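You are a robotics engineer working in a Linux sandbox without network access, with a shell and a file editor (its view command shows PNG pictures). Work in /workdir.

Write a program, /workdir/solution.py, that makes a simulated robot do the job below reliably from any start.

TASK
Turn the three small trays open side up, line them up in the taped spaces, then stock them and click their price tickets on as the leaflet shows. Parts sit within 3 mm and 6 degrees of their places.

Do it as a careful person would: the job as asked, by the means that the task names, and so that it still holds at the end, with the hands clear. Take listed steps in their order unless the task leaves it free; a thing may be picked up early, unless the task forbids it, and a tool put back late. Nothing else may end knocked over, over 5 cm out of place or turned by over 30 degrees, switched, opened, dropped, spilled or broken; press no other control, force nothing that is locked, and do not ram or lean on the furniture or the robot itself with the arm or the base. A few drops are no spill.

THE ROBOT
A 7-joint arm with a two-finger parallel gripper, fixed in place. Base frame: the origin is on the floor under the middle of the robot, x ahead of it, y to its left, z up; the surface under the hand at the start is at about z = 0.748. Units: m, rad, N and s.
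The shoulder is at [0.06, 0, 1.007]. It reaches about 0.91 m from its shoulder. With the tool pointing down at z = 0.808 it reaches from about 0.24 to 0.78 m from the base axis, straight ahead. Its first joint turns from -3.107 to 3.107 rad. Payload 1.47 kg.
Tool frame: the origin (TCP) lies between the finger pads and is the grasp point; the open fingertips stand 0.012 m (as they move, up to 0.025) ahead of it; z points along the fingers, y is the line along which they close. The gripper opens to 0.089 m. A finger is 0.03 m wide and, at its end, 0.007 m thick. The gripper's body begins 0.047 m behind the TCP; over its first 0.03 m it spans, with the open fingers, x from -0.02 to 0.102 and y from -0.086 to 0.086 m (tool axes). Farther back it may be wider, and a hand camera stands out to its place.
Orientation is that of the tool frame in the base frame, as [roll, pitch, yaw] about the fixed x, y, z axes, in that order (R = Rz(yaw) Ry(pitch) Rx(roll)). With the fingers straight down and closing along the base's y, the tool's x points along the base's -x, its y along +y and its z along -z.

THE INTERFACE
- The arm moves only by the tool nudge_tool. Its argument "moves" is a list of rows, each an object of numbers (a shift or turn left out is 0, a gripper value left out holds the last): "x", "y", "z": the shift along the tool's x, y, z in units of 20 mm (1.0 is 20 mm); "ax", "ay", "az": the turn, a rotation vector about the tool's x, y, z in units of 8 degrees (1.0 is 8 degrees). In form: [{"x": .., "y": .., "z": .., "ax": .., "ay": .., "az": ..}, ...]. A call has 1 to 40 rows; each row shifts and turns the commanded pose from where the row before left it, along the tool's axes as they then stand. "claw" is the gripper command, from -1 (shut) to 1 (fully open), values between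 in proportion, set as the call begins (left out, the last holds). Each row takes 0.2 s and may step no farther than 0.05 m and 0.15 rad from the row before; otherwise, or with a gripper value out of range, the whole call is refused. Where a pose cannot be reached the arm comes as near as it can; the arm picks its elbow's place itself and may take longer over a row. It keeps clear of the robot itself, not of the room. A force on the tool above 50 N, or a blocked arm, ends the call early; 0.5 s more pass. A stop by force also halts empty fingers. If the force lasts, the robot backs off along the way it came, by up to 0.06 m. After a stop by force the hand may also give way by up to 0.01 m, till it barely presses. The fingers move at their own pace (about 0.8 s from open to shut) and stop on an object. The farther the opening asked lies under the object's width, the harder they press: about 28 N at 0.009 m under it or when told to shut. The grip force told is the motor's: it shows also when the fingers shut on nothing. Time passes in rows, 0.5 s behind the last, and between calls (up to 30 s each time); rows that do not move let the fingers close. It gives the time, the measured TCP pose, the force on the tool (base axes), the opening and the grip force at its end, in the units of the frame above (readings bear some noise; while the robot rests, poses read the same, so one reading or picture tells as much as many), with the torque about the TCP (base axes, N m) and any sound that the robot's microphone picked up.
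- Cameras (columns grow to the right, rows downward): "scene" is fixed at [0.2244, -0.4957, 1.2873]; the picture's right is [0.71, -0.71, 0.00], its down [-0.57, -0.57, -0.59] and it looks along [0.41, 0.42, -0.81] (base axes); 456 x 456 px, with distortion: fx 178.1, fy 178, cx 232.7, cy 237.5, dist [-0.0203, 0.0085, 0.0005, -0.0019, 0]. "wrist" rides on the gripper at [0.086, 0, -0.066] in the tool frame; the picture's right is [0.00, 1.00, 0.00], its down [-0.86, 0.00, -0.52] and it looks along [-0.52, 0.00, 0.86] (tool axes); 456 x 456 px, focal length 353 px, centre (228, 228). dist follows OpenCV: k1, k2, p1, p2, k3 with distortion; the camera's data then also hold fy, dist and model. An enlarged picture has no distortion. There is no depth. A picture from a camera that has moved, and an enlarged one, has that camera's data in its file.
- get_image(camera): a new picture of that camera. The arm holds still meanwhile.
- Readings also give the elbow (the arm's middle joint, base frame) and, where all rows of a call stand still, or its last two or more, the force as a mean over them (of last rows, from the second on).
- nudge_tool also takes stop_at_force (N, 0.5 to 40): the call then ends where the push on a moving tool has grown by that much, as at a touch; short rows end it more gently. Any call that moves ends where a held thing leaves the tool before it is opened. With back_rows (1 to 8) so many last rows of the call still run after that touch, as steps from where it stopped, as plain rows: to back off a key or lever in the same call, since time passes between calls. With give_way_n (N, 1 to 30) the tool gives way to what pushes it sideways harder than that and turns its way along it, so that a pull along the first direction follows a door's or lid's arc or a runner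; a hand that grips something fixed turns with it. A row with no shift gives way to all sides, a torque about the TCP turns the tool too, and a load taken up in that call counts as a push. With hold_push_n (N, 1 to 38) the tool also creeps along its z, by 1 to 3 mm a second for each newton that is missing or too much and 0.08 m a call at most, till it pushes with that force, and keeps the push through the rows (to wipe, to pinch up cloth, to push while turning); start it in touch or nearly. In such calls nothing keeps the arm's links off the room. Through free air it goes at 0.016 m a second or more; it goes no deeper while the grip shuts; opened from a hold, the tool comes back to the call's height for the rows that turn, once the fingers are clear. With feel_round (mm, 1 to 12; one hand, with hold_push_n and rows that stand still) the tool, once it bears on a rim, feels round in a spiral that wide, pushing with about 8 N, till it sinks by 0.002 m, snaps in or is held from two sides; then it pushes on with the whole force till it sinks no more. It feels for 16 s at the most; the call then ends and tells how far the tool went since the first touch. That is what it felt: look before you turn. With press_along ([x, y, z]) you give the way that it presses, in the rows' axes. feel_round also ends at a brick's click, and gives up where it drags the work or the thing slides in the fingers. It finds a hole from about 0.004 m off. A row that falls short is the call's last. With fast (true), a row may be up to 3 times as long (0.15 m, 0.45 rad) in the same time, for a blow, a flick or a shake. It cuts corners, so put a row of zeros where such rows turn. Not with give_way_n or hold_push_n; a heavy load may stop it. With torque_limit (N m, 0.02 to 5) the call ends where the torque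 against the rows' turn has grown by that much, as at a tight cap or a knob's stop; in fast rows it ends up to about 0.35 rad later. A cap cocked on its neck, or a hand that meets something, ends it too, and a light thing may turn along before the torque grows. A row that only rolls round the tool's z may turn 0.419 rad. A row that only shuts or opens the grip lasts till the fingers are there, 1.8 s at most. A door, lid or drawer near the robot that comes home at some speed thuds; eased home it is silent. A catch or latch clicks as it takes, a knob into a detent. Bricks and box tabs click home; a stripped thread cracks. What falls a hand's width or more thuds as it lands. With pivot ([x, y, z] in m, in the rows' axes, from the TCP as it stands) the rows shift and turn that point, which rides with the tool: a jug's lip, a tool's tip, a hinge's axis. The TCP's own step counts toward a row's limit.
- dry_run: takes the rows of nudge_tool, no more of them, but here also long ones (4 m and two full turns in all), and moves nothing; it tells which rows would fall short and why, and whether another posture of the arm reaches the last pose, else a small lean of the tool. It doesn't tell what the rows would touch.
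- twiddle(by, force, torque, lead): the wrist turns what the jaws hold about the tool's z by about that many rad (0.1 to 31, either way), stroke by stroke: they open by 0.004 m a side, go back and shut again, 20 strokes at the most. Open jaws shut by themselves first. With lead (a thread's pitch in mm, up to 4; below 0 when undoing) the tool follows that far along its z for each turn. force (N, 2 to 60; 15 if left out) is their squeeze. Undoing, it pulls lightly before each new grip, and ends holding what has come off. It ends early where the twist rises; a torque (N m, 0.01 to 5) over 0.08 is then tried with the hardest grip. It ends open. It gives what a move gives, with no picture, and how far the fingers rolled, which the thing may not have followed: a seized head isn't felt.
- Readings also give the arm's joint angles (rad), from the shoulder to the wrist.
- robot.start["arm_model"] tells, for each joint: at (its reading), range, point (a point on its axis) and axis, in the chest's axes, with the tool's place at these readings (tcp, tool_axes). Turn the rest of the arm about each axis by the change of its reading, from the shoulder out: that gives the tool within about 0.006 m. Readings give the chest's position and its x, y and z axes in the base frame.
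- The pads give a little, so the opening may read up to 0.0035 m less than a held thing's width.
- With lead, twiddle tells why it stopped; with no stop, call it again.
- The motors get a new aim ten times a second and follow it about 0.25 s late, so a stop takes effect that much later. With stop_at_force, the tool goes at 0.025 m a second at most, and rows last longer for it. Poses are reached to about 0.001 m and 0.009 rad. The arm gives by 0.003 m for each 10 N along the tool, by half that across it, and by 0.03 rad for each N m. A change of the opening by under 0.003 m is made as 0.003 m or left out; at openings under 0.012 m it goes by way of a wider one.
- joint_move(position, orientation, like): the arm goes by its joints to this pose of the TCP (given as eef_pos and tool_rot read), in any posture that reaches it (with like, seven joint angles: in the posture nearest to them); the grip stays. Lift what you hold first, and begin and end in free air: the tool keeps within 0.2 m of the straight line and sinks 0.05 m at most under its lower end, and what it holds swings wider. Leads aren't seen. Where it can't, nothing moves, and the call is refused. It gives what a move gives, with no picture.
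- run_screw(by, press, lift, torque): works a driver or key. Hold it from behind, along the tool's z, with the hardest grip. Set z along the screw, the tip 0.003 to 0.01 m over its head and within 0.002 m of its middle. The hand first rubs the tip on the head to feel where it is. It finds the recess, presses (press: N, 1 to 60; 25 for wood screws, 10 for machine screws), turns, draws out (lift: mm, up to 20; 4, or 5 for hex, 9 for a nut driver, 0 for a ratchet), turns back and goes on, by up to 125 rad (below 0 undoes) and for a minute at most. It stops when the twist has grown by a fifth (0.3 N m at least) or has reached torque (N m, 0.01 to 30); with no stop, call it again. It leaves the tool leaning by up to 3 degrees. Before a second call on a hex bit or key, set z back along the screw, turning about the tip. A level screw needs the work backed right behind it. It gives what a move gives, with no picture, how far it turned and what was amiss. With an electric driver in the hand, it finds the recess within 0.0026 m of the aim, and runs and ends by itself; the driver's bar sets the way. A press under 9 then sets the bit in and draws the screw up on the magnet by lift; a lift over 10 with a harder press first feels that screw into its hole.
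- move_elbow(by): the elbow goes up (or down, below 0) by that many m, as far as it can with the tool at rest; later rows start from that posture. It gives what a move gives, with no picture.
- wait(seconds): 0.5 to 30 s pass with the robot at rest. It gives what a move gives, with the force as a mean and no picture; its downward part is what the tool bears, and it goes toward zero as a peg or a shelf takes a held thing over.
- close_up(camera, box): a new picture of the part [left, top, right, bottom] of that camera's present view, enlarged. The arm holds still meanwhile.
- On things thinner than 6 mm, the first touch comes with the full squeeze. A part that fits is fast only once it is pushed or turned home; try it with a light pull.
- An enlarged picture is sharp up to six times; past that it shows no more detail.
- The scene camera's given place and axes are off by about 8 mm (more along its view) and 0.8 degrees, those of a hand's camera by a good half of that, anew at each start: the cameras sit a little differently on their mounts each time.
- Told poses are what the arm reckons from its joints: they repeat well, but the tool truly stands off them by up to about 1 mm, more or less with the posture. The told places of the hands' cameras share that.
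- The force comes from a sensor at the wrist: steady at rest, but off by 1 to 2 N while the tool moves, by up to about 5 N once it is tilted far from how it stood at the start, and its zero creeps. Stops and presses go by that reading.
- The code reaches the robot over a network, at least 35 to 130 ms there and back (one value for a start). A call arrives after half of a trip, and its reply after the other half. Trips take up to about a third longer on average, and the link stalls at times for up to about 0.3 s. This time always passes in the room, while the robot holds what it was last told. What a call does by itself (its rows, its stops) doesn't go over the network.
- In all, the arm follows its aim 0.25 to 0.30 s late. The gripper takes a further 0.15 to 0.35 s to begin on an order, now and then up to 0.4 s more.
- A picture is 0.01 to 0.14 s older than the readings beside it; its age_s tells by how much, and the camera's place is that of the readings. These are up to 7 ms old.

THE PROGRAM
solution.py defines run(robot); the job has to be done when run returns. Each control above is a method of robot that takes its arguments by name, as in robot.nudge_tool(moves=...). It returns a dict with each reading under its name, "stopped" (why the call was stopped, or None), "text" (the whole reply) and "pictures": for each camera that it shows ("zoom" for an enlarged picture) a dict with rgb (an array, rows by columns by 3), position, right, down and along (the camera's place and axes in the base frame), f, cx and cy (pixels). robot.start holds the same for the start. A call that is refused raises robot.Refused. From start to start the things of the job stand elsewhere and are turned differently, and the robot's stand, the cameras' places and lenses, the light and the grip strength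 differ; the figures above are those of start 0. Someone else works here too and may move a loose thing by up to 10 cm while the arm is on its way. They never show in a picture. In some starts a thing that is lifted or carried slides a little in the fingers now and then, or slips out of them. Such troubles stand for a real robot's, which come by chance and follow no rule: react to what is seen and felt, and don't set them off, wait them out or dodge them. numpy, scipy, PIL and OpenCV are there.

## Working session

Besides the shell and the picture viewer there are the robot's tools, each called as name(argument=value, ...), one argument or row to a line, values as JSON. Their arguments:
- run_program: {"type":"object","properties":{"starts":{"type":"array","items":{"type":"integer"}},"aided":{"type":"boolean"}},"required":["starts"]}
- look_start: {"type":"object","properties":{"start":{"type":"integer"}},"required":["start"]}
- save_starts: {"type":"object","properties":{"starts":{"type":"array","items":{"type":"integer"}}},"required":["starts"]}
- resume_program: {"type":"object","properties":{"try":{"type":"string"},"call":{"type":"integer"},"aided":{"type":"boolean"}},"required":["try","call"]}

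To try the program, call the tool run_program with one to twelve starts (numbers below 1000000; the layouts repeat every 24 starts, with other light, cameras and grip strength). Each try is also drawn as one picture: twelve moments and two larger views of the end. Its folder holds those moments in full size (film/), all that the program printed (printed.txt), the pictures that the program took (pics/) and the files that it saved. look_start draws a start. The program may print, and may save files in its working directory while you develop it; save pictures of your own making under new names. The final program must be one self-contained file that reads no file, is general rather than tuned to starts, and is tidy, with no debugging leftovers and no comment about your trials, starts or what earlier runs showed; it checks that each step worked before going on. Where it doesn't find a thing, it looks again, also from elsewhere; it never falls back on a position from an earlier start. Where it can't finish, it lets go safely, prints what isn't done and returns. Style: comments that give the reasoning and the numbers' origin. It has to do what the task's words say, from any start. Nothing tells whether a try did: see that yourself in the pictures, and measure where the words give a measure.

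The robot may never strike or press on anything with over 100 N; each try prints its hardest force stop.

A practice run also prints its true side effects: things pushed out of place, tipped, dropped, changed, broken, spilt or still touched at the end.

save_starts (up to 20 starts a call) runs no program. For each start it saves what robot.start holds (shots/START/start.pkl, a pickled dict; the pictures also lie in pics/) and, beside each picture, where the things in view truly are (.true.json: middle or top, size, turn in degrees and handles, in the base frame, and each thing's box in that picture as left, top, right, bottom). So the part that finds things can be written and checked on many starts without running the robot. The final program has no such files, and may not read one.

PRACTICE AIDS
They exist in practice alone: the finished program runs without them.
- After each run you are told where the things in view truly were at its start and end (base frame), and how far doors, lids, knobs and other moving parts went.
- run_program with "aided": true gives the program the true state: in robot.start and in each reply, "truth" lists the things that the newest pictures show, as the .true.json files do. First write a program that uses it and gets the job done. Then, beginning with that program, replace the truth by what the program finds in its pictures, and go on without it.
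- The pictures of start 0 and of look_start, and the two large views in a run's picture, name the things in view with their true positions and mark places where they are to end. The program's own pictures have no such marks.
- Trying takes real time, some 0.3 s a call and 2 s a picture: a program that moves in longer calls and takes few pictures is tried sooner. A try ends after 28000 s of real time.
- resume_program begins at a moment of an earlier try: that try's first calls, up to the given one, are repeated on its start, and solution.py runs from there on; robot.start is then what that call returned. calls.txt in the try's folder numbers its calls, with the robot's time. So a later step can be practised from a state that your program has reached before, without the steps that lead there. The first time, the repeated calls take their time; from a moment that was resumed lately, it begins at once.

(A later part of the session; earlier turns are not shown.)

```bash
cd /workdir && cat src/a_head.py src/b_vision.py
```

```text
"""Sets up the tray display: turns three trays over into their taped spaces, stocks them with
cartons and clicks the price tickets on.

Every step looks with the hand camera, acts, and looks again; it is repeated until the picture
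shows it done. Units are m, rad and N, in the robot's base frame unless a comment says otherwise.
"""
from contextlib import suppress
from dataclasses import dataclass, replace
from functools import cached_property, lru_cache, partial
from itertools import product

import cv2
import numpy as np
from scipy.ndimage import gaussian_filter, gaussian_filter1d
from scipy.optimize import least_squares
from scipy.spatial.transform import Rotation

DEG = np.pi / 180
X, Y, Z = np.eye(3)

# The plate. Sizes were measured with the hand camera, the places of the parts on the leaflet's
# "from above" panel. The plate's frame lies on its top, in the middle of the middle space, with x
# away from the shopper (the robot) and y to the left.
PLATE_TOP = 0.756                   # first guess only: the height is measured with the tape
PLATE_THICK = 0.016
PLATE_HALF = (0.130, 0.440)
PLATE_MIDDLE = -0.014
TAPE_HALF = (0.086, 0.114)          # to the middle of the 5 mm tape
SPACE_PITCH = 0.238
STUD_X = -0.125
STUD_HEIGHT = 0.008
BENCH_X, BENCH_Y = (-0.190, 0.50), 0.600            # its left end stands against a wall
SPACES = {"green": 1, "yellow": 0, "blue": -1}      # from left to right, as on the leaflet
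CARTON_PITCH = 0.058
NUMBER = {"carton": 3, "ticket": 1}                 # of each colour

# The parts and the leaflet, measured with the hand camera.
CARTON = {"green": (0.090, 0.042, 0.040), "yellow": (0.095, 0.040, 0.055),
          "blue": (0.100, 0.040, 0.046)}
TRAY_RIM = (0.0821, 0.1124, 0.0378)                 # half width, half length, corner radius
TRAY_BASE = (0.0717, 0.1014, 0.0275)
TRAY_FILLET, TRAY_LEAN = 0.0117, 14 * DEG           # at the foot of its walls; of its walls
TRAY_HEIGHT = 0.0603                # over the handles, on which a tray stands when upside down
HANDLE = 0.014                      # they rise so far above the rim
TRAY_FLOOR = 0.003
TICKET_LENGTH, TICKET_HEIGHT, CARD = 0.070, 0.049, 0.004
FOOT_WIDTH, FOOT_HEIGHT = 0.020, 0.009
# A lying ticket rests on the edge of its foot and the top of its card.
LYING = np.arctan2((FOOT_WIDTH - CARD) / 2, TICKET_HEIGHT - FOOT_HEIGHT)
LEAFLET_HALF, LEAFLET_LENGTH, LEAFLET_LEAN = 0.210, 0.300, 28 * DEG

# The hand camera in the tool frame, and how far it looks back from the tool's z.
CAMERA = np.array([0.086, 0.0, -0.066])
CAMERA_TILT = np.arctan2(0.517, 0.856)
OPEN = 0.0887


class Trouble(Exception):
    """A step didn't go as planned. Whoever catches this backs off, looks again and retries."""


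# ---------------------------------------------------------------------------------- geometry

def turn(vector):
    return cv2.Rodrigues(np.asarray(vector, float))[0]


def pose(place=(0, 0, 0), axes=None):
    """A frame as a 4 x 4 matrix."""
    T = np.eye(4)
    T[:3, 3] = place
    if axes is not None:
        T[:3, :3] = axes
    return T


def flat(x, y, z, yaw=0.0):
    return pose((x, y, z), turn(Z * yaw))


def spun(vector):
    return pose(axes=turn(vector))


def tool_pose(place, y, z):
    return pose(place, np.column_stack([np.cross(y, z), y, z]))


def shifted(T, by):
    return pose(by) @ T


def about(point, vector):
    """A turn about a point."""
    return pose(point) @ spun(vector) @ pose(-point)


def inverse(T):
    return pose(-T[:3, 3] @ T[:3, :3], T[:3, :3].T)


def apply(T, points):
    return np.asarray(points) @ T[:3, :3].T + T[:3, 3]


def yaw_of(T):
    return np.arctan2(T[1, 0], T[0, 0])


def heading(yaw):
    return np.array([np.cos(yaw), np.sin(yaw), 0.0])


def wrap(angle, period=2 * np.pi):
    return (angle + period / 2) % period - period / 2


def twist(A, B):
    """The turn from A to B as a rotation vector in A's axes."""
    return Rotation.from_matrix(A[:3, :3].T @ B[:3, :3]).as_rotvec()


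def apart(A, B):
    return np.linalg.norm(A[:3, 3] - B[:3, 3])


def between(A, B, count):
    """So many evenly spaced poses from A to B, both included."""
    way, spin = (B - A)[:3, 3], twist(A, B)
    return np.array([pose(A[:3, 3] + part * way, A[:3, :3] @ turn(part * spin))
                     for part in np.linspace(0, 1, count)])


def off_by(frame, goal):
    """The distance on the level and the angle between two frames; a half turn makes no difference."""
    return np.linalg.norm((frame - goal)[:2, 3]), abs(wrap(yaw_of(frame) - yaw_of(goal), np.pi))


def near(frame, goal, distance, degrees):
    away, angle = off_by(frame, goal)
    return away < distance and angle < degrees * DEG


def facing(frame, goal):
    """The frame, half turned if that brings it nearer to the goal."""
    return frame @ spun(Z * np.pi * (frame[:3, 0] @ goal[:3, 0] < 0))


def unit(v):
    return v / (np.linalg.norm(v, axis=-1, keepdims=True) + 1e-12)


class Solid:
    """A set of boxes: their frames and half sizes."""
    SIGNS = np.array(list(product((-1, 1), repeat=3)))

    def __init__(self, frames=(), halves=()):
        self.frames, self.halves = np.reshape(frames, (-1, 4, 4)), np.reshape(halves, (-1, 3))

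    @staticmethod
    def of(*spans):
        """From pairs of opposite corners."""
        low, high = np.array(spans, float).transpose(1, 0, 2)
        return Solid([pose(middle) for middle in (low + high) / 2], np.abs(high - low) / 2)

    def __add__(self, other):
        return Solid(np.vstack([self.frames, other.frames]), np.vstack([self.halves, other.halves]))

    def moved(self, poses):
        """A copy at a pose, or one at each of several."""
        poses = np.reshape(poses, (-1, 1, 4, 4))
        return Solid(poses @ self.frames, np.tile(self.halves, (len(poses), 1)))

    def corners(self):
        return [apply(T, self.SIGNS * half) for T, half in zip(self.frames, self.halves)]

    def local(self, points):
        """The points in each box's frame."""
        return (points - self.frames[:, None, :3, 3]) @ self.frames[:, :3, :3]

    def entry(self, eye, points):
        """For each box and point: after what part of the way from the eye to the point that line
        enters the box. It is infinite where the line misses."""
        start = self.local(eye[None])
        way = (self.local(points) - start + 1e-12).transpose(2, 0, 1).copy()
        middle, half = -start.transpose(2, 0, 1) / way, np.abs(self.halves.T[..., None] / way)
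        enter, leave = (middle - half).max(0), (middle + half).min(0)
        return np.where((enter < leave) & (leave > 0), enter, np.inf)

    def hides(self, eye, points):
        return (self.entry(eye, points) < 1).any(0)

    def spacing(self, other, limit=0.03):
        """The least gap between the two (below zero where they overlap), up to `limit`. For each
        pair of boxes it is the widest gap along any of their 15 separating axes."""
        outside = np.abs(other.local(self.frames[:, :3, 3])) - other.halves[:, None]
        near = np.linalg.norm(np.maximum(outside, 0), axis=2) - np.linalg.norm(self.halves, axis=1)
        j, i = np.nonzero(near < limit)
        if not len(i):
            return limit
        back = self.frames[i, :3, :3].transpose(0, 2, 1)
        R, t = back @ other.frames[j, :3, :3], back @ (other.frames[j] - self.frames[i])[:, :3, 3:]
        a, b, size = self.halves[i][:, :, None], other.halves[j][:, None], np.abs(R)
        u, v = [1, 2, 0], [2, 0, 1]
        edges = (np.abs(t[:, v] * R[:, u] - t[:, u] * R[:, v]) - a[:, u] * size[:, v]
                 - a[:, v] * size[:, u] - b[..., u] * size[..., v] - b[..., v] * size[..., u])
        edges = np.where(size < 0.999, edges / np.sqrt(np.maximum(1 - R ** 2, 1e-3)), -1)
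        mine = np.abs(t) - a - (size * b).sum(2, keepdims=True)
        theirs = np.abs((t * R).sum(1)) - b[:, 0] - (size * a).sum(1)
        gaps = np.max([edges.max((1, 2)), mine.max((1, 2)), theirs.max(1)], axis=0)
        return min(limit, gaps.min())


def fingertip(gap):
    """How far the fingertips stand ahead of the TCP: they swing on links of 55 mm."""
    return np.sqrt(0.055 ** 2 - (gap / 2 - 0.0089) ** 2) - 0.030


@lru_cache(maxsize=None)
def fingers(gap):
    """Both fingers in the tool frame: pad, the rib on its back (felt out on an edge), link and
    knuckle."""
    y, z = gap / 2, fingertip(gap)
    knuckle = 0.057 + 0.33 * gap
    parts = [(0.015, y, y + 0.007, z, z - 0.036), (0.007, y, y + 0.0145, z - 0.008, z - 0.040),
             (0.011, y + 0.004, y + 0.022, z - 0.039, z - 0.048),
             (0.015, y + 0.004, y + 0.034, z - 0.048, z - 0.062),
             (0.015, 0.020, knuckle, z - 0.062, -0.095)]
    return Solid.of(*[((-x, side * y0, z0), (x, side * y1, z1))
                      for side in (-1, 1) for x, y0, y1, z0, z1 in parts])


# The gripper's nose and body, the plug on its back, the camera and its stalk.
PALM = Solid.of(((-0.020, -0.035, -0.047), (0.020, 0.035, -0.077)),
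                ((-0.038, -0.052, -0.077), (0.038, 0.052, -0.150)),
                ((-0.043, -0.043, -0.150), (0.043, 0.043, -0.270)),
                ((-0.062, -0.022, -0.080), (-0.038, 0.022, -0.135)),
                ((0.070, -0.016, -0.054), (0.104, 0.016, -0.070)),
                ((0.070, -0.016, -0.070), (0.114, 0.016, -0.098)),
                ((0.038, -0.008, -0.080), (0.090, 0.008, -0.140)))


@lru_cache(maxsize=None)
def hand(gap):
    return fingers(gap) + PALM


# ------------------------------------------------------------------------------------ seeing

def sample(image, uv):
    """The image's values at pixel places (a pixel's middle is at +0.5); NaN outside."""
    uv = (uv - 0.5).astype(np.float32)
    return cv2.remap(image, uv[..., 0], uv[..., 1], cv2.INTER_LINEAR, borderValue=(np.nan,) * 3)


def ramp(value, low, high):
    return np.clip((value - low) / (high - low), 0, 1)


def mean_of(values, axis=0):
    """The mean of the values that aren't NaN; 0 where there are none."""
    return np.nansum(values, axis) / np.maximum(np.isfinite(values).sum(axis), 1)


def slope(values, blur=4):
    """The change for each pixel along profiles that are sampled every quarter pixel."""
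    return 4 * gaussian_filter1d(values, blur, axis=1, order=1, mode="nearest", truncate=2.5)


def disc(radius):
    return cv2.getStructuringElement(cv2.MORPH_ELLIPSE, (2 * max(round(radius), 1) + 1,) * 2)


class View:
    """A picture of the hand camera. `mount` (shift and turn in the camera's axes) corrects the
    camera's told place, `gain` its colour cast; `screen` is a solid that hides what is behind."""

    def __init__(self, picture, screen, gain, mount):
        self.rgb = (picture["rgb"] * gain).astype(np.float32)
        axes = np.column_stack([picture[k] for k in ("right", "down", "along")])
        self.told = pose(picture["position"], Rotation.from_matrix(axes).as_matrix())
        self.focal, self.centre = picture["f"], np.array([picture["cx"], picture["cy"]])
        self.screen = screen
        self.remount(mount)

    def remount(self, mount):
        self.frame = self.told @ pose(mount[:3], turn(mount[3:]))
        self.eye = self.frame[:3, 3]

    def project(self, points):
        d = (points - self.eye) @ self.frame[:3, :3]
        return self.centre + self.focal * d[..., :2] / np.maximum(d[..., 2:], 0.005)

    def on_level(self, uv, z):
        way = self.frame[:3, :3] @ np.r_[(uv - self.centre) / self.focal, 1]
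        return self.eye + way * (z - self.eye[2]) / min(way[2], -0.01)

    def pixel(self, point):
        """A pixel's size at that point."""
        return max((point - self.eye) @ self.frame[:3, 2], 0.05) / self.focal

    def draw(self, parts, size=None, origin=0, shrink=1):
        """The outline of convex parts (each an array of points), filled."""
        mask = np.zeros(size or self.rgb.shape[:2], np.uint8)
        for points in parts:
            uv = np.clip((self.project(points) - origin) / shrink - 0.5, -2000, 2000)
            cv2.fillConvexPoly(mask, cv2.convexHull(np.int32(np.round(uv * 8))), 1, shift=3)
        return mask

    @cached_property
    def clear(self):
        """1 where the screen doesn't hide the view; 4 px are added for the blur."""
        return 1 - cv2.dilate(self.draw(self.screen.corners()), disc(4)).astype(np.float32)

    def at(self, image, points):
        """An image's values at a 2D array of points; NaN where they can't be seen."""
        uv = self.project(points)
        return np.where(sample(self.clear, uv) > 0.5, sample(image, uv), np.nan)

    @cached_property
    def masks(self):
        """How surely each pixel belongs to a kind of surface, from 0 to 1. The measures are
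        ratios, so shade doesn't matter. The bench reads up to 0.14 as yellow and the plate up
        to 0.17 as blue; the parts read 0.5 or more, and about 0.3 under a lamp's sheen."""
        soft = cv2.GaussianBlur(self.rgb, (0, 0), 0.8)
        (r, g, b), bright = soft.transpose(2, 0, 1), soft.max(2) + 15
        green = ramp((g - np.maximum(r, b)) / bright, 0.06, 0.22)
        yellow = ramp((g - b - np.abs(r - 1.08 * g)) / bright, 0.18, 0.34) * (1 - green)
        blue = ramp((b - g) / bright, 0.19, 0.31) * (b > r)
        pale = ramp(soft.min(2) / bright, 0.72, 0.82)
        return {"green": green, "yellow": yellow, "blue": blue, "pale": pale,
                "bench": ramp((r - b) / bright, 0.04, 0.20)}

    @cached_property
    def patches(self):
        """The masks of the parts' colours with the print filled in: holes of up to 25 cm2,
        unless the bench shows through them."""
        area = self.pixel(self.on_level(self.centre, PLATE_TOP)) ** 2
        patches = {}
        for colour in SPACES:
            mask = np.uint8(self.masks[colour] > 0.5)
            rings, tree = cv2.findContours(mask, cv2.RETR_CCOMP, cv2.CHAIN_APPROX_SIMPLE)
            holes = [ring for i, ring in enumerate(rings)
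                     if tree[0, i, 3] >= 0 and cv2.contourArea(ring) * area < 0.0025]
            filled = cv2.drawContours(np.zeros_like(mask), holes, -1, 1, -1)
            patches[colour] = np.maximum(self.masks[colour], filled * (self.masks["bench"] < 0.9))
        return patches

    def across(self, image, points, along, outward, reach):
        """Profiles of an image across edges, in steps of a quarter pixel, `reach` pixels to both
        sides. Gives the profiles, their pixel places and the edges' normals in the picture."""
        uv = self.project(points)
        normal = unit(self.project(points + 1e-3 * along) - uv)[:, ::-1] * (1, -1)
        side = ((self.project(points + 1e-3 * outward) - uv) * normal).sum(1)
        normal *= np.where(side < 0, -1, 1)[:, None]
        steps = np.arange(-round(4 * reach), round(4 * reach) + 1) / 4
        places = uv[:, None] + steps[:, None] * normal[:, None]
        values = sample(image, places)
        values[~(sample(self.clear, places) > 0.5)] = np.nan
        return values, places, normal


# A ticket in its body's frame: on the underside of its foot, with z up the card.
< truncated lines 364-589 >
... each meets
    something, and whether it shows the colour (1) or not (-1). One that ends on a `known` thing
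    of that colour tells nothing (0)."""
    values = np.nan_to_num(2 * view.at(view.patches[colour], points[None])[0] - 1)
    beyond = 2 * points - view.eye
    ends = others.entry(view.eye, beyond).min(0, initial=1)
    return 2 * ends, values * (known.entry(view.eye, beyond) > ends + 0.01).all(0)


def thickest(views, place, reach, *sought):
    """The middle of the largest lump within `reach` of a place, and up to 0.11 over the bench,
    that several views show in the colour; each that shows another there counts twice against it."""
    across, up = np.arange(-reach, reach + 0.001, 0.007), np.arange(-0.01, 0.11, 0.007)
    grid = np.stack(np.meshgrid(place[0] + across, place[1] + across, PLATE_TOP + up), -1)
    points, votes = grid.reshape(-1, 3), -1
    for view in views:
        ends, values = sight_lines(view, points, *sought)
        votes += (ends > 1) * np.minimum(values, 2 * values)
    return points[gaussian_filter(np.maximum(votes, 0).reshape(grid.shape[:3]), 2, mode="constant").argmax()]


def fan(view, point, *sought):
    """Lines of sight 5 mm apart round a point: their start, their ends and what they show."""
    steps = np.arange(-15, 16) * 0.005
    grid = np.stack(np.meshgrid(steps, steps), -1).reshape(-1, 2)
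    points = point + grid[np.linalg.norm(grid, axis=1) < 0.078] @ view.frame[:3, :2].T
    ends, values = sight_lines(view, points, *sought)
    return view.eye, (view.eye + ends[:, None] * (points - view.eye))[values != 0], values[values != 0]


def tumble(thing, lines, others, rng):
    """Seeks a thing in any pose near its place: random poses are scored by the lines of sight
    that they cross, and the best are varied in ever smaller steps. Gives (score, thing) pairs,
    best first; the score is 1 if all of the colour is explained and nothing is inside `others`."""
    probes = np.vstack(Solid(thing.shape.frames, 0.7 * thing.shape.halves).corners()) - thing.middle

    def scores(frames):
        boxes, total = thing.shape.moved(frames @ pose(-thing.middle)), 0
        for eye, ends, values in lines:
            total += (boxes.entry(eye, ends) < 1).reshape(len(frames), -1, len(ends)).any(1) @ values
        points = probes @ frames[:, :3, :3].transpose(0, 2, 1) + frames[:, None, :3, 3]
        inside = (np.abs(others.local(points.reshape(-1, 3))) < others.halves[:, None] - 0.002).all(2).any(0)
        return (total / max(sum(values[values > 0].sum() for _, _, values in lines), 1)
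                - inside.reshape(len(frames), -1).mean(1))

    def varied(frames, shift, angle):
        frames = frames.copy()
        frames[:, :3, 3] += rng.normal(size=(len(frames), 3)) * shift
        turns = Rotation.from_rotvec(rng.normal(size=(len(frames), 3)) * angle)
        frames[:, :3, :3] = turns.as_matrix() @ frames[:, :3, :3]
        return frames

    frames = varied(np.tile(pose(thing.place), (2400, 1, 1)), 0.013, 3)
    frames = frames[np.concatenate([scores(part) for part in np.split(frames, 8)]).argsort()[-16:]]
    for size in np.geomspace(1, 0.15, 12):
        trials = varied(np.repeat(frames, 24, 0), 0.005 * size, 0.2 * size)
        trials[::24] = frames
        frames = trials[24 * np.arange(16) + scores(trials).reshape(16, 24).argmax(1)]
    found = [(score, replace(thing, state="askew", frame=frame @ pose(-thing.middle)))
             for score, frame in zip(scores(frames), frames)]
    return sorted(found, key=lambda pair: -pair[0])


def quarter_turns(carton, views, others):
    """By how many quarter turns about its length a carton's frame has to be rolled so that z
    points to its top. The barcode on each end is at the bottom, on green cartons at the right."""
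    grid = np.stack(np.meshgrid(0, *[np.linspace(-0.015, 0.015, 15)] * 2), -1).reshape(-1, 3)
    down = np.zeros(3)
    for view, end in product(views, (X, -X)):
        face = apply(carton.body, carton.middle + end * CARTON[carton.colour][0] / 2 + grid)
        toward = unit(view.eye - face.mean(0)) @ carton.body[:3, :3] @ end
        plain = view.at(view.masks[carton.colour], face[None])[0]
        plain[others.hides(view.eye, face + 0.01 * (view.eye - face))] = np.nan
        if toward > 0.25 and np.isfinite(plain).mean() > 0.7:
            barcode = mean_of((np.nanmean(plain) - plain)[:, None] * grid)
            down += toward * (np.cross(barcode, end) if carton.colour == "green" else barcode)
    LOG('barcode', carton.colour, down * 1e3)
    if np.linalg.norm(down) < 0.0003:       # no end was seen: the top is taken to be uppermost
        down = -carton.body[2, :3]
    return round(np.arctan2(down[1], -down[2]) / (np.pi / 2))


def label_side(ticket, views):
    """Above zero if a standing ticket's label is on the +x side of its frame."""
    face = np.stack(np.meshgrid(0, np.linspace(-0.025, 0.025, 21), np.linspace(0.018, 0.042, 9)), -1)[:, 0]
    score = 0.0
    for view in views:
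        toward = unit(view.eye - ticket.place) @ ticket.frame[:3, 0]
        coloured = view.at(view.masks[ticket.colour], apply(ticket.frame, face + np.sign(toward) * CARD / 2 * X))
        if abs(toward) > 0.2:
            score += toward * (0.65 - mean_of(coloured.ravel()))
    return score


def find_tray(views, place, reach):
    """The tray within `reach` of a place on the plate, either way up, or None. An upturned one
    shows as a pale patch. An upright one is shaded and may be stocked, but its outline is still
    lighter inside than outside. A right fit has a quality of about 0.9, a wrong one of 0.5."""
    def fitted(tray):
        return refine(tray, views, reaches=(0.008, 0.005, 0.003, 0.0015, 0.001))

    fits = []
    for view in views:
        light = view.rgb.min(2)
        contrast = 0.4 + 0.5 * np.tanh((light - cv2.blur(light, (15, 15))) / 10)
        for state, evidence in (("down", view.masks["pale"]), ("down", contrast), ("up", contrast)):
            tray = Thing("tray", "", state, pose(place))
            for within in (reach, 0.015):       # the second time with the right perspective
                tray = match(tray, view, evidence, within, hollow=evidence is contrast)[0][1]
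            fits.append(fitted(tray))
    best = max(fits, key=lambda tray: tray.quality)
    other = fitted(replace(best, state="up" if best.state == "down" else "down"))
    best = max(best, other, key=lambda tray: tray.quality)
    if len(views) > 2 and best.quality < 0.8:       # it may lean on something
        fits = [refine(tray, views, reaches=(0.012, 0.008, 0.005, 0.003, 0.0015, 0.001), level=False)
                for tray in fits + [other]]
        best = max(best, *fits, key=lambda tray: tray.quality)
    return best if best.quality > 0.72 else None


# ------------------------------------------------------------ the plate and the camera's mount

# Edges of an open finger that the hand camera sees, in the tool frame, as measured with it:
# the pad's end, the finger's end and its back. Each has a start, an end and an outward direction.
FINGER_EDGES = (((0.011, 0.0446, 0.0113), (-0.011, 0.0446, 0.0113), -Y),
                ((0.0142, 0.0475, 0.0117), (0.0142, 0.0510, 0.0117), Z),
                ((0.0142, 0.0526, 0.009), (0.0142, 0.0526, 0.002), Y))


def white_balance(pictures):
    """The gains that make the bright, nearly grey pixels (trays and leaflet) grey."""
    pixels = np.vstack([picture["rgb"].reshape(-1, 3) for picture in pictures]).astype(float)
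    white = (pixels.min(1) > 140) & (pixels.max(1) < 240) & (np.ptp(pixels, axis=1) < 45)
    cast = np.median(pixels[white], axis=0) if white.sum() > 500 else np.ones(3)
    return cast[1] / cast


def find_plate(views):
    """The plate's frame to within a centimetre, and a score. The pictures are laid on a 4 mm grid
    and searched for the plate's outline (not brown inside, brown outside) and the tape's lines."""
    cell = 0.004
    x, y = np.meshgrid(np.arange(0.1, 0.8, cell), np.arange(-0.9, 0.9, cell), indexing="ij")
    grid = np.stack([x, y, np.full_like(x, PLATE_TOP)], -1)
    brown, yellow = (np.float32(mean_of([view.at(view.masks[name] - 0.5, grid) for view in views]))
                     for name in ("bench", "yellow"))
    yellow -= cv2.blur(yellow, (7, 7))
    dx, dy = np.meshgrid(np.arange(-60, 61) * cell, np.arange(-130, 131) * cell, indexing="ij")
    best = (-np.inf, None)
    for yaw in np.arange(-15, 16) * DEG:
        u, v = np.cos(yaw) * dx + np.sin(yaw) * dy, np.cos(yaw) * dy - np.sin(yaw) * dx
        out = np.maximum(np.abs(u - PLATE_MIDDLE) - PLATE_HALF[0], np.abs(v) - PLATE_HALF[1])
        border = np.sign(out) * (np.abs(out) < 0.02)
        v = v - np.clip(np.round(v / SPACE_PITCH), -1, 1) * SPACE_PITCH
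        lines = np.abs(np.maximum(np.abs(u) - TAPE_HALF[0], np.abs(v) - TAPE_HALF[1])) < 0.003
        score = 2 * sum(cv2.filter2D(image, -1, np.float32(kernel / np.abs(kernel).sum()),
                                     borderType=cv2.BORDER_CONSTANT)
                        for image, kernel in ((brown, border), (yellow, 1.0 * lines)))
        at = np.unravel_index(score.argmax(), score.shape)
        if score[at] > best[0]:
            best = (score[at], flat(*grid[at], yaw))
    return best


def tape_points():
    """Points on the tape's middle lines, the lines' directions, and whether two lines run there,
    10 mm apart, between two spaces."""
    points = [((side * TAPE_HALF[0], k * SPACE_PITCH + y, 0.0), Y, False)
              for k in SPACES.values() for side in (-1, 1) for y in np.arange(-0.104, 0.105, 0.008)]
    points += [((x, side * y, 0.0), X, double) for side in (-1, 1)
               for y, double in ((SPACE_PITCH + TAPE_HALF[1], False), (SPACE_PITCH / 2, True))
               for x in np.arange(-0.076, 0.077, 0.004)]
    return [np.array(column) for column in zip(*points)]


def finger_edges(views, tool):
    """The open fingertips' edges in the first view, taken at that tool pose: points, their pixel
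    places and normals. In the mean of all views the fingers are sharp and all else is grey."""
    mean, found = np.mean([view.rgb for view in views], axis=(0, 3)), []
    for (start, end, outward), side in product(FINGER_EDGES, ((1, 1, 1), (1, -1, 1))):
        at = apply(tool, np.linspace(start, end, 5) * side)
        uv = views[0].project(at)
        normal = unit(uv[-1] - uv[0])[::-1] * (1, -1)
        normal *= np.sign((views[0].project(at[0] + 1e-3 * tool[:3, :3] @ (outward * np.array(side))) - uv[0]) @ normal)
        places = uv[:, None] + np.arange(-60, 61)[:, None] / 4 * normal
        best = np.nan_to_num(slope(sample(mean, places)))[:, 12:-12].argmax(1) + 12
        found.append((at, places[np.arange(5), best], np.tile(normal, (5, 1))))
    return [np.vstack(column) for column in zip(*found)]


def calibrate(views, plate, tool):
    """Fits the plate's frame and the camera's mount, which is off by up to 10 mm and a degree, to
    the tape as seen from all sides and, once that is close, to the fingertips as well (`tool` is
    the first view's). Gives both and the median miss in pixels."""
    points, along, double = tape_points()
    tints = [view.rgb[..., :2].min(2) - view.rgb[..., 2] for view in views]
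    x = np.r_[np.zeros(6), plate[:3, 3], yaw_of(plate)]

    def placed(x):
        for view in views:
            view.remount(x[:6])
        return flat(*x[6:])

    for reach in (0.015, 0.008, 0.004, 0.003, 0.003):
        plate, seen = placed(x), []
        steps = np.arange(-reach - 0.010, reach + 0.010, 0.00025)
        strips = apply(plate, points[:, None] + steps[:, None] * np.cross(along, Z)[:, None])
        for view, tint in zip(views, tints):
            # A line shows as a rise 2.5 mm (10 steps) before its middle and a fall as far behind.
            uv = view.project(strips)
            profile = sample(tint, uv)
            change = gaussian_filter1d(np.nan_to_num(profile), 3, axis=1, order=1)
            flanks = np.array([np.roll(change, 10, 1), -np.roll(change, -10, 1)])
            flanks = np.vstack([np.where(double[:, None], np.roll(flanks, k, 2), flanks)
                                for k in (-20, 20)])[..., 40:-40]
            best, rows = flanks.sum(0).argmax(1), np.arange(len(points))
            good = (np.isfinite(profile).all(1) & (flanks[:, rows, best].min(0) > 1.2)
                    & (best > 0) & (best < flanks.shape[2] - 1))
            way = view.project(apply(plate, points + 1e-3 * along)) - view.project(apply(plate, points))
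            seen.append((view, points[good], uv[rows, best + 40][good],
                         (unit(way)[:, ::-1] * (1, -1))[good]))
        if sum(len(s[1]) for s in seen) < 150:
            return plate, x[:6], np.inf
        rough = reach > 0.005
        if not rough:       # thirty points against thousands: they count twenty times
            at, uv, normal = (np.tile(column, (20, 1)) for column in finger_edges(views, tool))

        def misses(x):      # the mount is held lightly to its told accuracy
            plate = placed(x)
            tape = [((view.project(apply(plate, at)) - uv) * normal).sum(1) for view, at, uv, normal in seen]
            tips = [] if rough else ((views[0].project(at) - uv) * normal).sum(1)
            return np.concatenate([*tape, tips, x[:3] / 0.013, x[3:6] / 0.03])

        fit = least_squares(misses, x, loss="soft_l1" if rough else "cauchy",
                            f_scale=1.0 if rough else 0.4, x_scale=0.01)
        x = fit.x
    return placed(x), x[:6], np.median(np.abs(fit.fun[:-len(at) - 6]))


def find_leaflet(views, plate):
    """The leaflet's frame (the middle of its lower edge, on the bench), or None. It is where
    pale meets brown along the lower edge and up the first 5 cm of both sides."""
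    up = np.array([np.sin(LEAFLET_LEAN), 0, np.cos(LEAFLET_LEAN)])
    lower = np.linspace(-1, 1, 21)[:, None] * (LEAFLET_HALF - 0.01) * Y
    sides = [np.linspace(0.01, 0.05, 5)[:, None] * up + side * LEAFLET_HALF * Y for side in (-1, 1)]
    inside = np.vstack([lower + 0.006 * up, sides[0] + 0.005 * Y, sides[1] - 0.005 * Y])
    outside = np.vstack([lower - 0.005 * X, sides[0] - 0.005 * Y, sides[1] + 0.005 * Y])
    best = np.array([0.30, 0.0, 0.0])
    for steps, counts in (((0.008, 0.010, 3 * DEG), (14, 22, 5)), ((0.002, 0.002, DEG), (4, 10, 3))):
        trials = best + np.array(list(product(*[np.arange(-n, n + 1) for n in counts]))) * steps
        frames = plate @ np.array([flat(x, y, -PLATE_THICK, yaw) for x, y, yaw in trials])
        scores = 0
        for points, name in ((inside, "pale"), (outside, "bench")):
            places = points @ frames[:, :3, :3].transpose(0, 2, 1) + frames[:, None, :3, 3]
            values = mean_of([view.at(view.masks[name], places) for view in views])
            scores = scores + values.mean(1) / 2
        best = trials[scores.argmax()]
    return frames[scores.argmax()] if scores.max() > 0.6 else None
```

```bash
cd /workdir && sed -n 112,345p src/b_vision.py
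```

```text
        values[~(sample(self.clear, places) > 0.5)] = np.nan
        return values, places, normal


# A ticket in its body's frame: on the underside of its foot, with z up the card.
TICKET = Solid.of(((-FOOT_WIDTH / 2, -TICKET_LENGTH / 2, 0),
                   (FOOT_WIDTH / 2, TICKET_LENGTH / 2, FOOT_HEIGHT)),
                  ((-CARD / 2, -TICKET_LENGTH / 2, FOOT_HEIGHT),
                   (CARD / 2, TICKET_LENGTH / 2, TICKET_HEIGHT)))
LAID = pose((-TICKET_HEIGHT / 2, 0, FOOT_WIDTH / 2 * np.cos(LYING) + FOOT_HEIGHT * np.sin(LYING)),
            turn(Y * (np.pi / 2 + LYING)))


def tray_hull():
    """Points on an upright tray's outside: rounded rectangles at the rim and round the fillet."""
    rings = [(*TRAY_RIM, TRAY_HEIGHT - HANDLE - down) for down in (0.001, 0.003)]
    for angle in np.linspace(0, np.pi / 2, 4):
        rings.append((*(np.array(TRAY_BASE) - TRAY_FILLET * (1 - np.cos(angle))),
                      TRAY_FILLET * (1 - np.sin(angle))))
    angles = np.repeat(np.arange(4), 8) * np.pi / 2 + np.tile(np.linspace(0, np.pi / 2, 8), 4)
    arc = np.c_[np.cos(angles), np.sin(angles)]
    corner = np.repeat([(1, 1), (-1, 1), (-1, -1), (1, -1)], 8, axis=0)
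    return np.vstack([np.c_[corner * (a - r, b - r) + r * arc, np.full(32, z)]
                      for a, b, r, z in rings])


def tray_walls():
    """An upright tray as boxes: its floor, its handles, and eight leaning walls (four of them for
    the corners) that are as thick as the rim."""
    (a, b, r), rim = TRAY_RIM, TRAY_HEIGHT - HANDLE
    solid = Solid.of(((-0.055, -0.085, 0), (0.055, 0.085, TRAY_FLOOR)),
                     *[((-0.045, end * (b - 0.005), rim), (0.045, end * b, TRAY_HEIGHT))
                       for end in (-1, 1)])
    for angle in np.arange(8) * np.pi / 4:
        x, y, _ = np.sign(heading(angle).round(3))
        half = r * np.tan(np.pi / 8) + (a - r) * (x == 0) + (b - r) * (y == 0)
        top = flat(x * (a - r), y * (b - r), rim, angle) @ pose(r * X, turn(Y * TRAY_LEAN))
        solid += Solid.of(((-0.006, -half, -rim), (0, half, 0))).moved(top)
    return solid


TRAY_HULL, TRAY_WALLS = tray_hull(), tray_walls()


@dataclass(eq=False)
class Thing:
    """A carton, ticket or tray. Its frame lies on the surface that it rests on. x is the long
    way of a carton; a standing ticket's faces look along x, a lying one's card points along x."""
    kind: str
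    colour: str
    state: str          # "up" as it is to end, "lying" (a ticket), "down" (a tray), or "askew"
    frame: np.ndarray   # if askew, the body's frame
    quality: float = 0.0
    new: bool = False   # it has turned up, or been touched or let fall, and may lie anyhow
    among: Solid = Solid()      # things of its own colour, against which its outline doesn't show

    def __str__(self):
        return f"{self.colour} {self.kind}"

    @property
    def place(self):
        return self.frame[:3, 3]

    @property
    def body(self):
        """The frame that is fixed in the thing: the same as `frame` while it stands up."""
        if self.state == "down":
            return self.frame @ pose(Z * TRAY_HEIGHT, turn(Y * np.pi))
        return self.frame @ LAID if self.state == "lying" else self.frame

    @property
    def middle(self):
        """In the body's frame."""
        return np.vstack(self.shape.corners()).max(0) * Z / 2

    @cached_property
    def shape(self):
        """In the body's frame."""
        if self.kind != "carton":
            return TICKET if self.kind == "ticket" else TRAY_WALLS
        length, width, height = CARTON[self.colour]
        return Solid.of(((-length / 2, -width / 2, 0), (length / 2, width / 2, height)))

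    @cached_property
    def solid(self):
        return self.shape.moved(self.body)

    def parts(self):
        """Convex parts, each as points."""
        return [apply(self.body, TRAY_HULL)] if self.kind == "tray" else self.solid.corners()

    def outline(self, view):
        """Points on the outline as that view sees it, 3 px apart, with their edges' directions
        and outward directions."""
        found = []
        for points in self.parts():
            uv = np.clip(view.project(points), -2000, 2000)
            ring = cv2.convexHull(uv.astype(np.float32), returnPoints=False).ravel()
            ends = np.roll(ring, -1)
            marks = np.r_[0, np.cumsum(np.linalg.norm(uv[ends] - uv[ring], axis=1))]
            edge, part = np.divmod(np.interp(np.arange(1.5, marks[-1], 3), marks,
                                             np.arange(len(marks))), 1)
            start, way = points[ring][np.int32(edge)], (points[ends] - points[ring])[np.int32(edge)]
            at = start + part[:, None] * way
            found.append(np.stack([at, unit(way), unit(at - points.mean(0))], 1))
        at, along, outward = np.vstack(found).transpose(1, 0, 2)
        if self.kind == "tray":         # the hull leaves the handles out
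            x, y, z = np.abs(apply(inverse(self.body), at)).T
            keep = (x > 0.048) | (y < 0.08) | (z < 0.03)
        else:                           # a ticket's foot and card also lie against each other
            normal = unit(np.cross(at - view.eye, along))
            beside = at + 0.0003 * normal * np.sign((normal * outward).sum(1))[:, None]
            keep = ~(self.solid + self.among).hides(view.eye, beside + 0.5 * (beside - view.eye))
        return at[keep], along[keep], outward[keep]


def edges_of(thing, view, reach, others):
    """Looks for the thing's outline within `reach` of where it is expected. From afar the edge of
    its colour counts; from near, the steepest step in the picture, which blur doesn't shift.
    Gives the points found, their pixel places and normals, and how many were visible, of all."""
    at, along, outward = thing.outline(view)
    if not len(at):
        return at, np.zeros((0, 2)), np.zeros((0, 2)), 0, 0
    span = max(reach / view.pixel(thing.place), 1.5) + 3
    if thing.kind == "tray":
        values, places, normal = view.across(view.rgb.min(2), at, along, outward, span)
        strength = -slope(values) / 6
    elif reach > 0.002:
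        values, places, normal = view.across(view.masks[thing.colour], at, along, outward, span)
        strength = -slope(values) / 0.07
        strength[:, :-8] *= 1 - values[:, 8:]
    else:
        values, places, normal = view.across(view.rgb, at, along, outward, span)
        strength = np.linalg.norm(slope(values), axis=2) / 5
    strength, places = strength[:, 12:-12], places[:, 12:-12]
    visible = np.isfinite(strength).all(1) & ~others.hides(view.eye, at + 0.002 * Z)
    strength = np.nan_to_num(strength)
    best = (strength * (1 - 0.3 * np.linspace(-1, 1, strength.shape[1]) ** 2)).argmax(1)
    rows = np.arange(len(at))
    found = visible & (strength[rows, best] > 1) & (best > 0) & (best < strength.shape[1] - 1)
    return at[found], places[rows, best][found], normal[found], visible.sum(), len(at)


def refine(thing, views, others=Solid(), reaches=(0.008, 0.005, 0.003, 0.0015, 0.001), level=True):
    """Fits a thing's frame to its outline; if `level`, it keeps its height and its lean. In a
    blurred picture the whole outline may lie up to 0.8 px in or out, so that is fitted too. The
    thing's quality becomes the share of the visible outline that lies on an edge."""
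    free = [0, 1, 5, 6] if level else list(range(7))

    def motion(x):
        step = np.zeros(7)
        step[free] = x
        return shifted(about(thing.place, step[3:6] / 0.04), step[:3])

    def misses(x):      # in pixels; a weak pull holds what the edges leave free
        T, swell = motion(x), 0.8 * np.tanh(x[-1] / 0.0005)
        return np.concatenate([((view.project(apply(T, at)) - uv) * normal).sum(1) + swell
                               for view, at, uv, normal, _, _ in seen] + [x / 0.01])

    for reach in reaches:
        seen = [(view, *edges_of(thing, view, reach, others)) for view in views]
        if sum(len(s[1]) for s in seen) < 12:
            return replace(thing, quality=0.0)
        scale = max(0.4, reach / views[0].pixel(thing.place) / 4)
        fit = least_squares(misses, np.zeros(len(free)), loss="cauchy", f_scale=scale,
                            x_scale=1e-3, ftol=1e-4)
        thing = replace(thing, frame=motion(fit.x) @ thing.frame)
    close = max(1.0, 0.0007 / views[0].pixel(thing.place))
    visible = max(sum(s[4] for s in seen), 0.5 * max(s[5] for s in seen))
    return replace(thing, quality=float((np.abs(fit.fun[:-len(free)]) < close).sum() / visible))


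def match(thing, view, evidence, reach, hollow=False):
    """Tries the thing at every yaw, within `reach` of its place. The score is the evidence inside
    its outline (if hollow, just inside) less that in a 5 mm band around it. Gives the best
    (score, thing) of each half turn."""
    radius, step = (0.16, 3) if thing.kind == "tray" else (0.075, 10)
    rise = {"tray": 0.045, "carton": 0.03, "ticket": 0.01}[thing.kind] * Z     # of its outline
    pixel, middle = view.pixel(thing.place + rise), view.project(thing.place + rise)
    shrink = max(1, round(0.002 / pixel))
    band = disc(max(2, 0.005 / pixel / shrink))
    half, slack = (int(length / pixel / shrink) + 2 for length in (radius, reach))
    origin, size = np.round(middle - (half + slack) * shrink), 2 * (half + slack)
    # What is out of sight counts as 0.4: a little against the thing, inside and in the band.
    known = np.float32((evidence - 0.4) * view.clear)
    window = cv2.resize(cv2.warpAffine(known, np.c_[np.eye(2), -origin], (size * shrink,) * 2),
                        (size, size), interpolation=cv2.INTER_AREA)
    best = {}
    for degrees in range(0, 360 if thing.state == "lying" else 180, step):
        parts = replace(thing, frame=flat(*thing.place, degrees * DEG)).parts()
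        inside = view.draw(parts, (2 * half,) * 2, origin + slack * shrink, shrink)
        around = cv2.dilate(inside, band) - inside
        if hollow:
            inside -= cv2.erode(inside, band)
        kernel = np.float32(inside / max(inside.sum(), 1) - around / max(around.sum(), 1))
        _, top, _, at = cv2.minMaxLoc(cv2.matchTemplate(window, kernel, cv2.TM_CCORR))
        place = view.on_level(middle + (np.array(at) - slack) * shrink, (thing.place + rise)[2])
        best[degrees] = (top, replace(thing, frame=flat(*(place - rise), degrees * DEG)))
    first = max(best, key=lambda d: best[d][0])
    return [best[d] for d in (first, (first + 180) % 360) if d in best]


def cover(thing, view, others):
    """Of the thing's outline, filled: the share that the picture can show, and the share of that
    which has the thing's colour."""
    inside = view.draw(thing.parts())
    whole = sum(cv2.contourArea(cv2.convexHull(np.float32(view.project(part))))
                for part in [np.vstack(thing.parts())])
    at = thing.outline(view)[0]
    visible = inside * view.clear
    if not len(at) or visible.sum() < 20:
        return 0.0, 0.0
    share = min(1, visible.sum() / (0.9 * whole)) - others.hides(view.eye, at + 0.002 * Z).mean()
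    return share, (view.patches[thing.colour] * visible).sum() / visible.sum()


def identify(colour, place, reach, views, evidence, others):
    """The carton or ticket that best explains a patch of colour in the first view, or None."""
    trials = [trial for kind, state in (("carton", "up"), ("ticket", "lying"), ("ticket", "up"))
              for trial in match(Thing(kind, colour, state, pose(place)), views[0], evidence, reach)]
    top = max(score for score, _ in trials)
    if top < 0.4:
        return None
    fits = [(score, refine(thing, views, others)) for score, thing in trials
            if score > top - 0.2 or thing.kind == "carton"]
    thing = max(fits, key=lambda fit: fit[0] + 2 * fit[1].quality)[1]
    return thing if thing.quality > 0.55 else None


def sight_lines(view, points, colour, known, others):
    """Lines of sight through points: after how many times the point's distance each meets
    something, and whether it shows the colour (1) or not (-1). One that ends on a `known` thing
    of that colour tells nothing (0)."""
    values = np.nan_to_num(2 * view.at(view.patches[colour], points[None])[0] - 1)
```

```bash
cd /workdir && cat src/c_arm.py
```

```text
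# ----------------------------------------------------------------------------------- the arm

class Kinematics:
    """The arm's joints, from the model that the robot tells. A posture is seven joint angles."""
    # Elbow up and wrist unrolled, as the arm stands over the bench; the others vary the wrist.
    SEEDS = np.array([(0, 0.1, 0, 1.6, q5, q6, q7) for q7 in (-2.4, -0.8, 0.8, 2.4)
                      for q5, q6 in ((0, 1.4), (-1.1, 1.0), (1.1, 1.0), (0, -0.4))])

    def __init__(self, start):
        model, self.shoulder = start["arm_model"], np.array(start["chest position"])
        self.zero = np.array(model["at"])
        self.low, self.high = np.array(model["range"], float).T
        self.low[4], self.high[4] = -2.0, 2.0       # to and from a flipped wrist the hand swings wide
        self.points, self.axes = model["point"] + self.shoulder, unit(np.array(model["axis"]))
        self.tool = pose(model["tcp"] + self.shoulder, np.array(model["tool_axes"]).T)
        self.shoulder = self.points[0]
        self.cross = np.cross(np.eye(3), self.axes[:, None])

    def forward(self, postures):
        """For each posture: the tool's pose, and a point on each joint's axis and its direction."""
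        angles = (np.atleast_2d(postures) - self.zero).T[..., None, None]
        steps = np.tile(np.eye(4), angles.shape[:2] + (1, 1))
        steps[..., :3, :3] += (np.sin(angles) * self.cross[:, None]
                               + (1 - np.cos(angles)) * (self.cross @ self.cross)[:, None])
        pivots = self.points[:, None, :, None]
        steps[..., :3, 3:] = pivots - steps[..., :3, :3] @ pivots
        for i in range(1, 7):
            steps[i] = steps[i - 1] @ steps[i]
        points = steps[..., :3, :3] @ pivots + steps[..., :3, 3:]
        axes = steps[..., :3, :3] @ self.axes[:, None, :, None]
        return steps[6] @ self.tool, points[..., 0].swapaxes(0, 1), axes[..., 0].swapaxes(0, 1)

    def in_reach(self, T):
        """The wrist lies 0.247 behind the TCP and 0.076 to any side. Upper arm and forearm add up
        to 0.649, of which 12 mm are kept back: near full stretch the arm moves badly."""
        x, y, z = apply(inverse(T), self.shoulder)
        return np.hypot(np.hypot(x, y) - 0.076, z + 0.247) < 0.637

    def solve(self, poses, postures):
        """Damped Newton steps from the given postures. Gives postures and which of them arrived."""
        q = np.array(np.atleast_2d(postures), float)
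        for _ in range(30):
            tool, points, axes = self.forward(q)
            spin = np.cross(tool[:, :3, :3], poses[..., :3, :3], axis=-2).sum(-1) / 2
            miss = np.c_[poses[..., :3, 3] - tool[:, :3, 3], 0.3 * spin]
            arrived = (np.linalg.norm(miss, axis=1) < 3e-4) & (np.abs(tool - poses).max((1, 2)) < 0.01)
            if arrived.all():
                break
            J = np.concatenate([np.cross(axes, tool[:, None, :3, 3] - points), 0.3 * axes], 2)
            step = (J @ np.linalg.solve(J.swapaxes(1, 2) @ J + 3e-4 * np.eye(6), miss[..., None]))[..., 0]
            step /= np.maximum(1, 2 * np.abs(step).max(1, keepdims=True))
            q = np.clip(q + step, self.low + 0.04, self.high - 0.04)
        return q, arrived

    def strain(self, q, near):
        """Low for a posture far from the limits, with the elbow up, the wrist little rolled, and
        not far from `near`."""
        room = np.minimum(q - self.low, self.high - q)
        return (4 * (np.maximum(0, 0.5 - room) ** 2).sum() + 0.3 * q[2] ** 2 + 0.1 * q[4] ** 2
                + 0.04 * np.abs(q - near).sum())

    def postures(self, T, near):
        """The postures that reach a pose, best first."""
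        if not self.in_reach(T):
            return []
        seeds = self.SEEDS.copy()
        wrist = apply(T, (0, 0, -0.247)) - self.shoulder
        seeds[:, 0] = np.arctan2(wrist[1], wrist[0])
        q, arrived = self.solve(T, seeds)
        kept = []
        for posture in sorted(q[arrived], key=lambda posture: self.strain(posture, near)):
            if all(np.abs(posture - other).max() > 1.0 for other in kept):
                kept.append(posture)
        return kept

    def follow(self, posture, poses):
        """The postures along a path that starts near `posture`; None where it can't be followed."""
        path = [posture]
        for T in poses:
            q, arrived = self.solve(T, path[-1])
            if not (self.in_reach(T) and arrived[0]) or np.abs(q[0] - path[-1]).max() > 0.6:
                return None
            path.append(q[0])
        return np.array(path[1:])

    def links(self, postures):
        """Cubes along the arm from the elbow to the last joint. Its links are under 0.1 thick,
        and 0.14 along the sixth joint's axis."""
        _, points, axes = self.forward(postures)
        forearm = points[:, 3] + np.linspace(0, 0.85, 5)[:, None, None] * (points[:, 5] - points[:, 3])
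        wrist = [points[:, 5] + side * axes[:, 5] for side in (0.02, -0.02)]
        places = np.array([*forearm, *wrist, points[:, 6]])
        frames = np.tile(np.eye(4), (places.size // 3, 1, 1))
        frames[:, :3, 3] = places.reshape(-1, 3)
        return Solid(frames, np.full((len(frames), 3), 0.05))


class Arm:
    """The robot's controls. `aim` is the commanded pose, from which rows count; `tool` is the
    measured one."""

    def __init__(self, robot):
        self.robot, self.model = robot, Kinematics(robot.start)
        self.read(robot.start)
        self.aim, self.opening = self.tool, OPEN

    def read(self, reply):
        self.tool = pose(reply["eef_pos"], Rotation.from_euler("xyz", reply["tool_rot"]).as_matrix())
        self.posture, self.gap = np.array(reply["joint angles"]), reply["finger_gap"]
        self.force, self.heard = np.array(reply["wrist_force"]), reply.get("heard")
        self.holding = reply["finger_force"] > 5 and self.gap > 0.001
        self.short = "out of reach" in reply["text"]
        return reply["stopped"]

    def call(self, control, **arguments):
        try:
            return self.read(control(**arguments))
        except self.robot.Refused as refusal:
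            raise Trouble(f"the robot refused a move: {refusal}") from None

    def rows(self, stops, step, angle):
        """Rows (in units of 20 mm and 8 degrees) along straight lines through the stops, each at
        most `step` long and turning by at most `angle`."""
        rows = []
        for start, stop in zip([self.aim, *stops], stops):
            spin = twist(start, stop)
            count = 1 + int(max(apart(start, stop) / step, np.linalg.norm(spin) / angle))
            for T in between(start, stop, count + 1)[:-1]:
                shift = (stop - start)[:3, 3] @ T[:3, :3] / 0.02
                values = np.r_[shift, spin / (8 * DEG)] / count
                rows.append(dict(zip(("x", "y", "z", "ax", "ay", "az"), values.tolist())))
        return rows

    def slide(self, *stops, step=0.03, pressing=False, **options):
        """Moves in straight lines, by `step` every 0.2 s. Gives whether a touch that was asked for
        ended the move. While `pressing`, the tool is expected to stay behind its aim."""
        rows = self.rows(stops, step, min(8 * step, 0.13))
        for first in range(0, len(rows), 40):
            stopped = self.call(self.robot.nudge_tool, moves=rows[first:first + 40], **options)
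            if stopped or self.short:
                break
        self.aim = self.tool if stopped or self.short else stops[-1]
        if stopped and "stop_at_force" in options:
            return True
        if stopped or apart(self.tool, stops[-1]) > (0.004 if self.short else np.inf if pressing else 0.008):
            raise Trouble(stopped or "the tool hasn't got where it was sent")
        return False

    def swing(self, T, posture):
        """Moves by the joints, through free air. If the robot finds no way, the tool is led along
        the path that it would take with the joints moving evenly."""
        try:
            stopped = self.call(self.robot.joint_move, position=T[:3, 3].tolist(), like=posture.tolist(),
                                orientation=Rotation.from_matrix(T[:3, :3]).as_euler("xyz").tolist())
        except Trouble:
            LOG('REFUSED', self.posture, posture)
            self.slide(*self.model.forward(np.linspace(self.posture, posture, 9)[1:-1])[0], T)
            return
        self.aim = self.tool if stopped else T
        if stopped:
            raise Trouble(stopped)

    def claw(self, opening):
        self.opening = round(opening, 4)
        return float(np.clip(2 * opening / 0.089 - 1, -1, 1))

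    def grip(self, opening):
        if round(opening, 4) != self.opening:
            self.call(self.robot.nudge_tool, moves=[{}], claw=self.claw(opening))

    def picture(self):
        return self.robot.get_image(camera="wrist")["pictures"]["wrist"]
```

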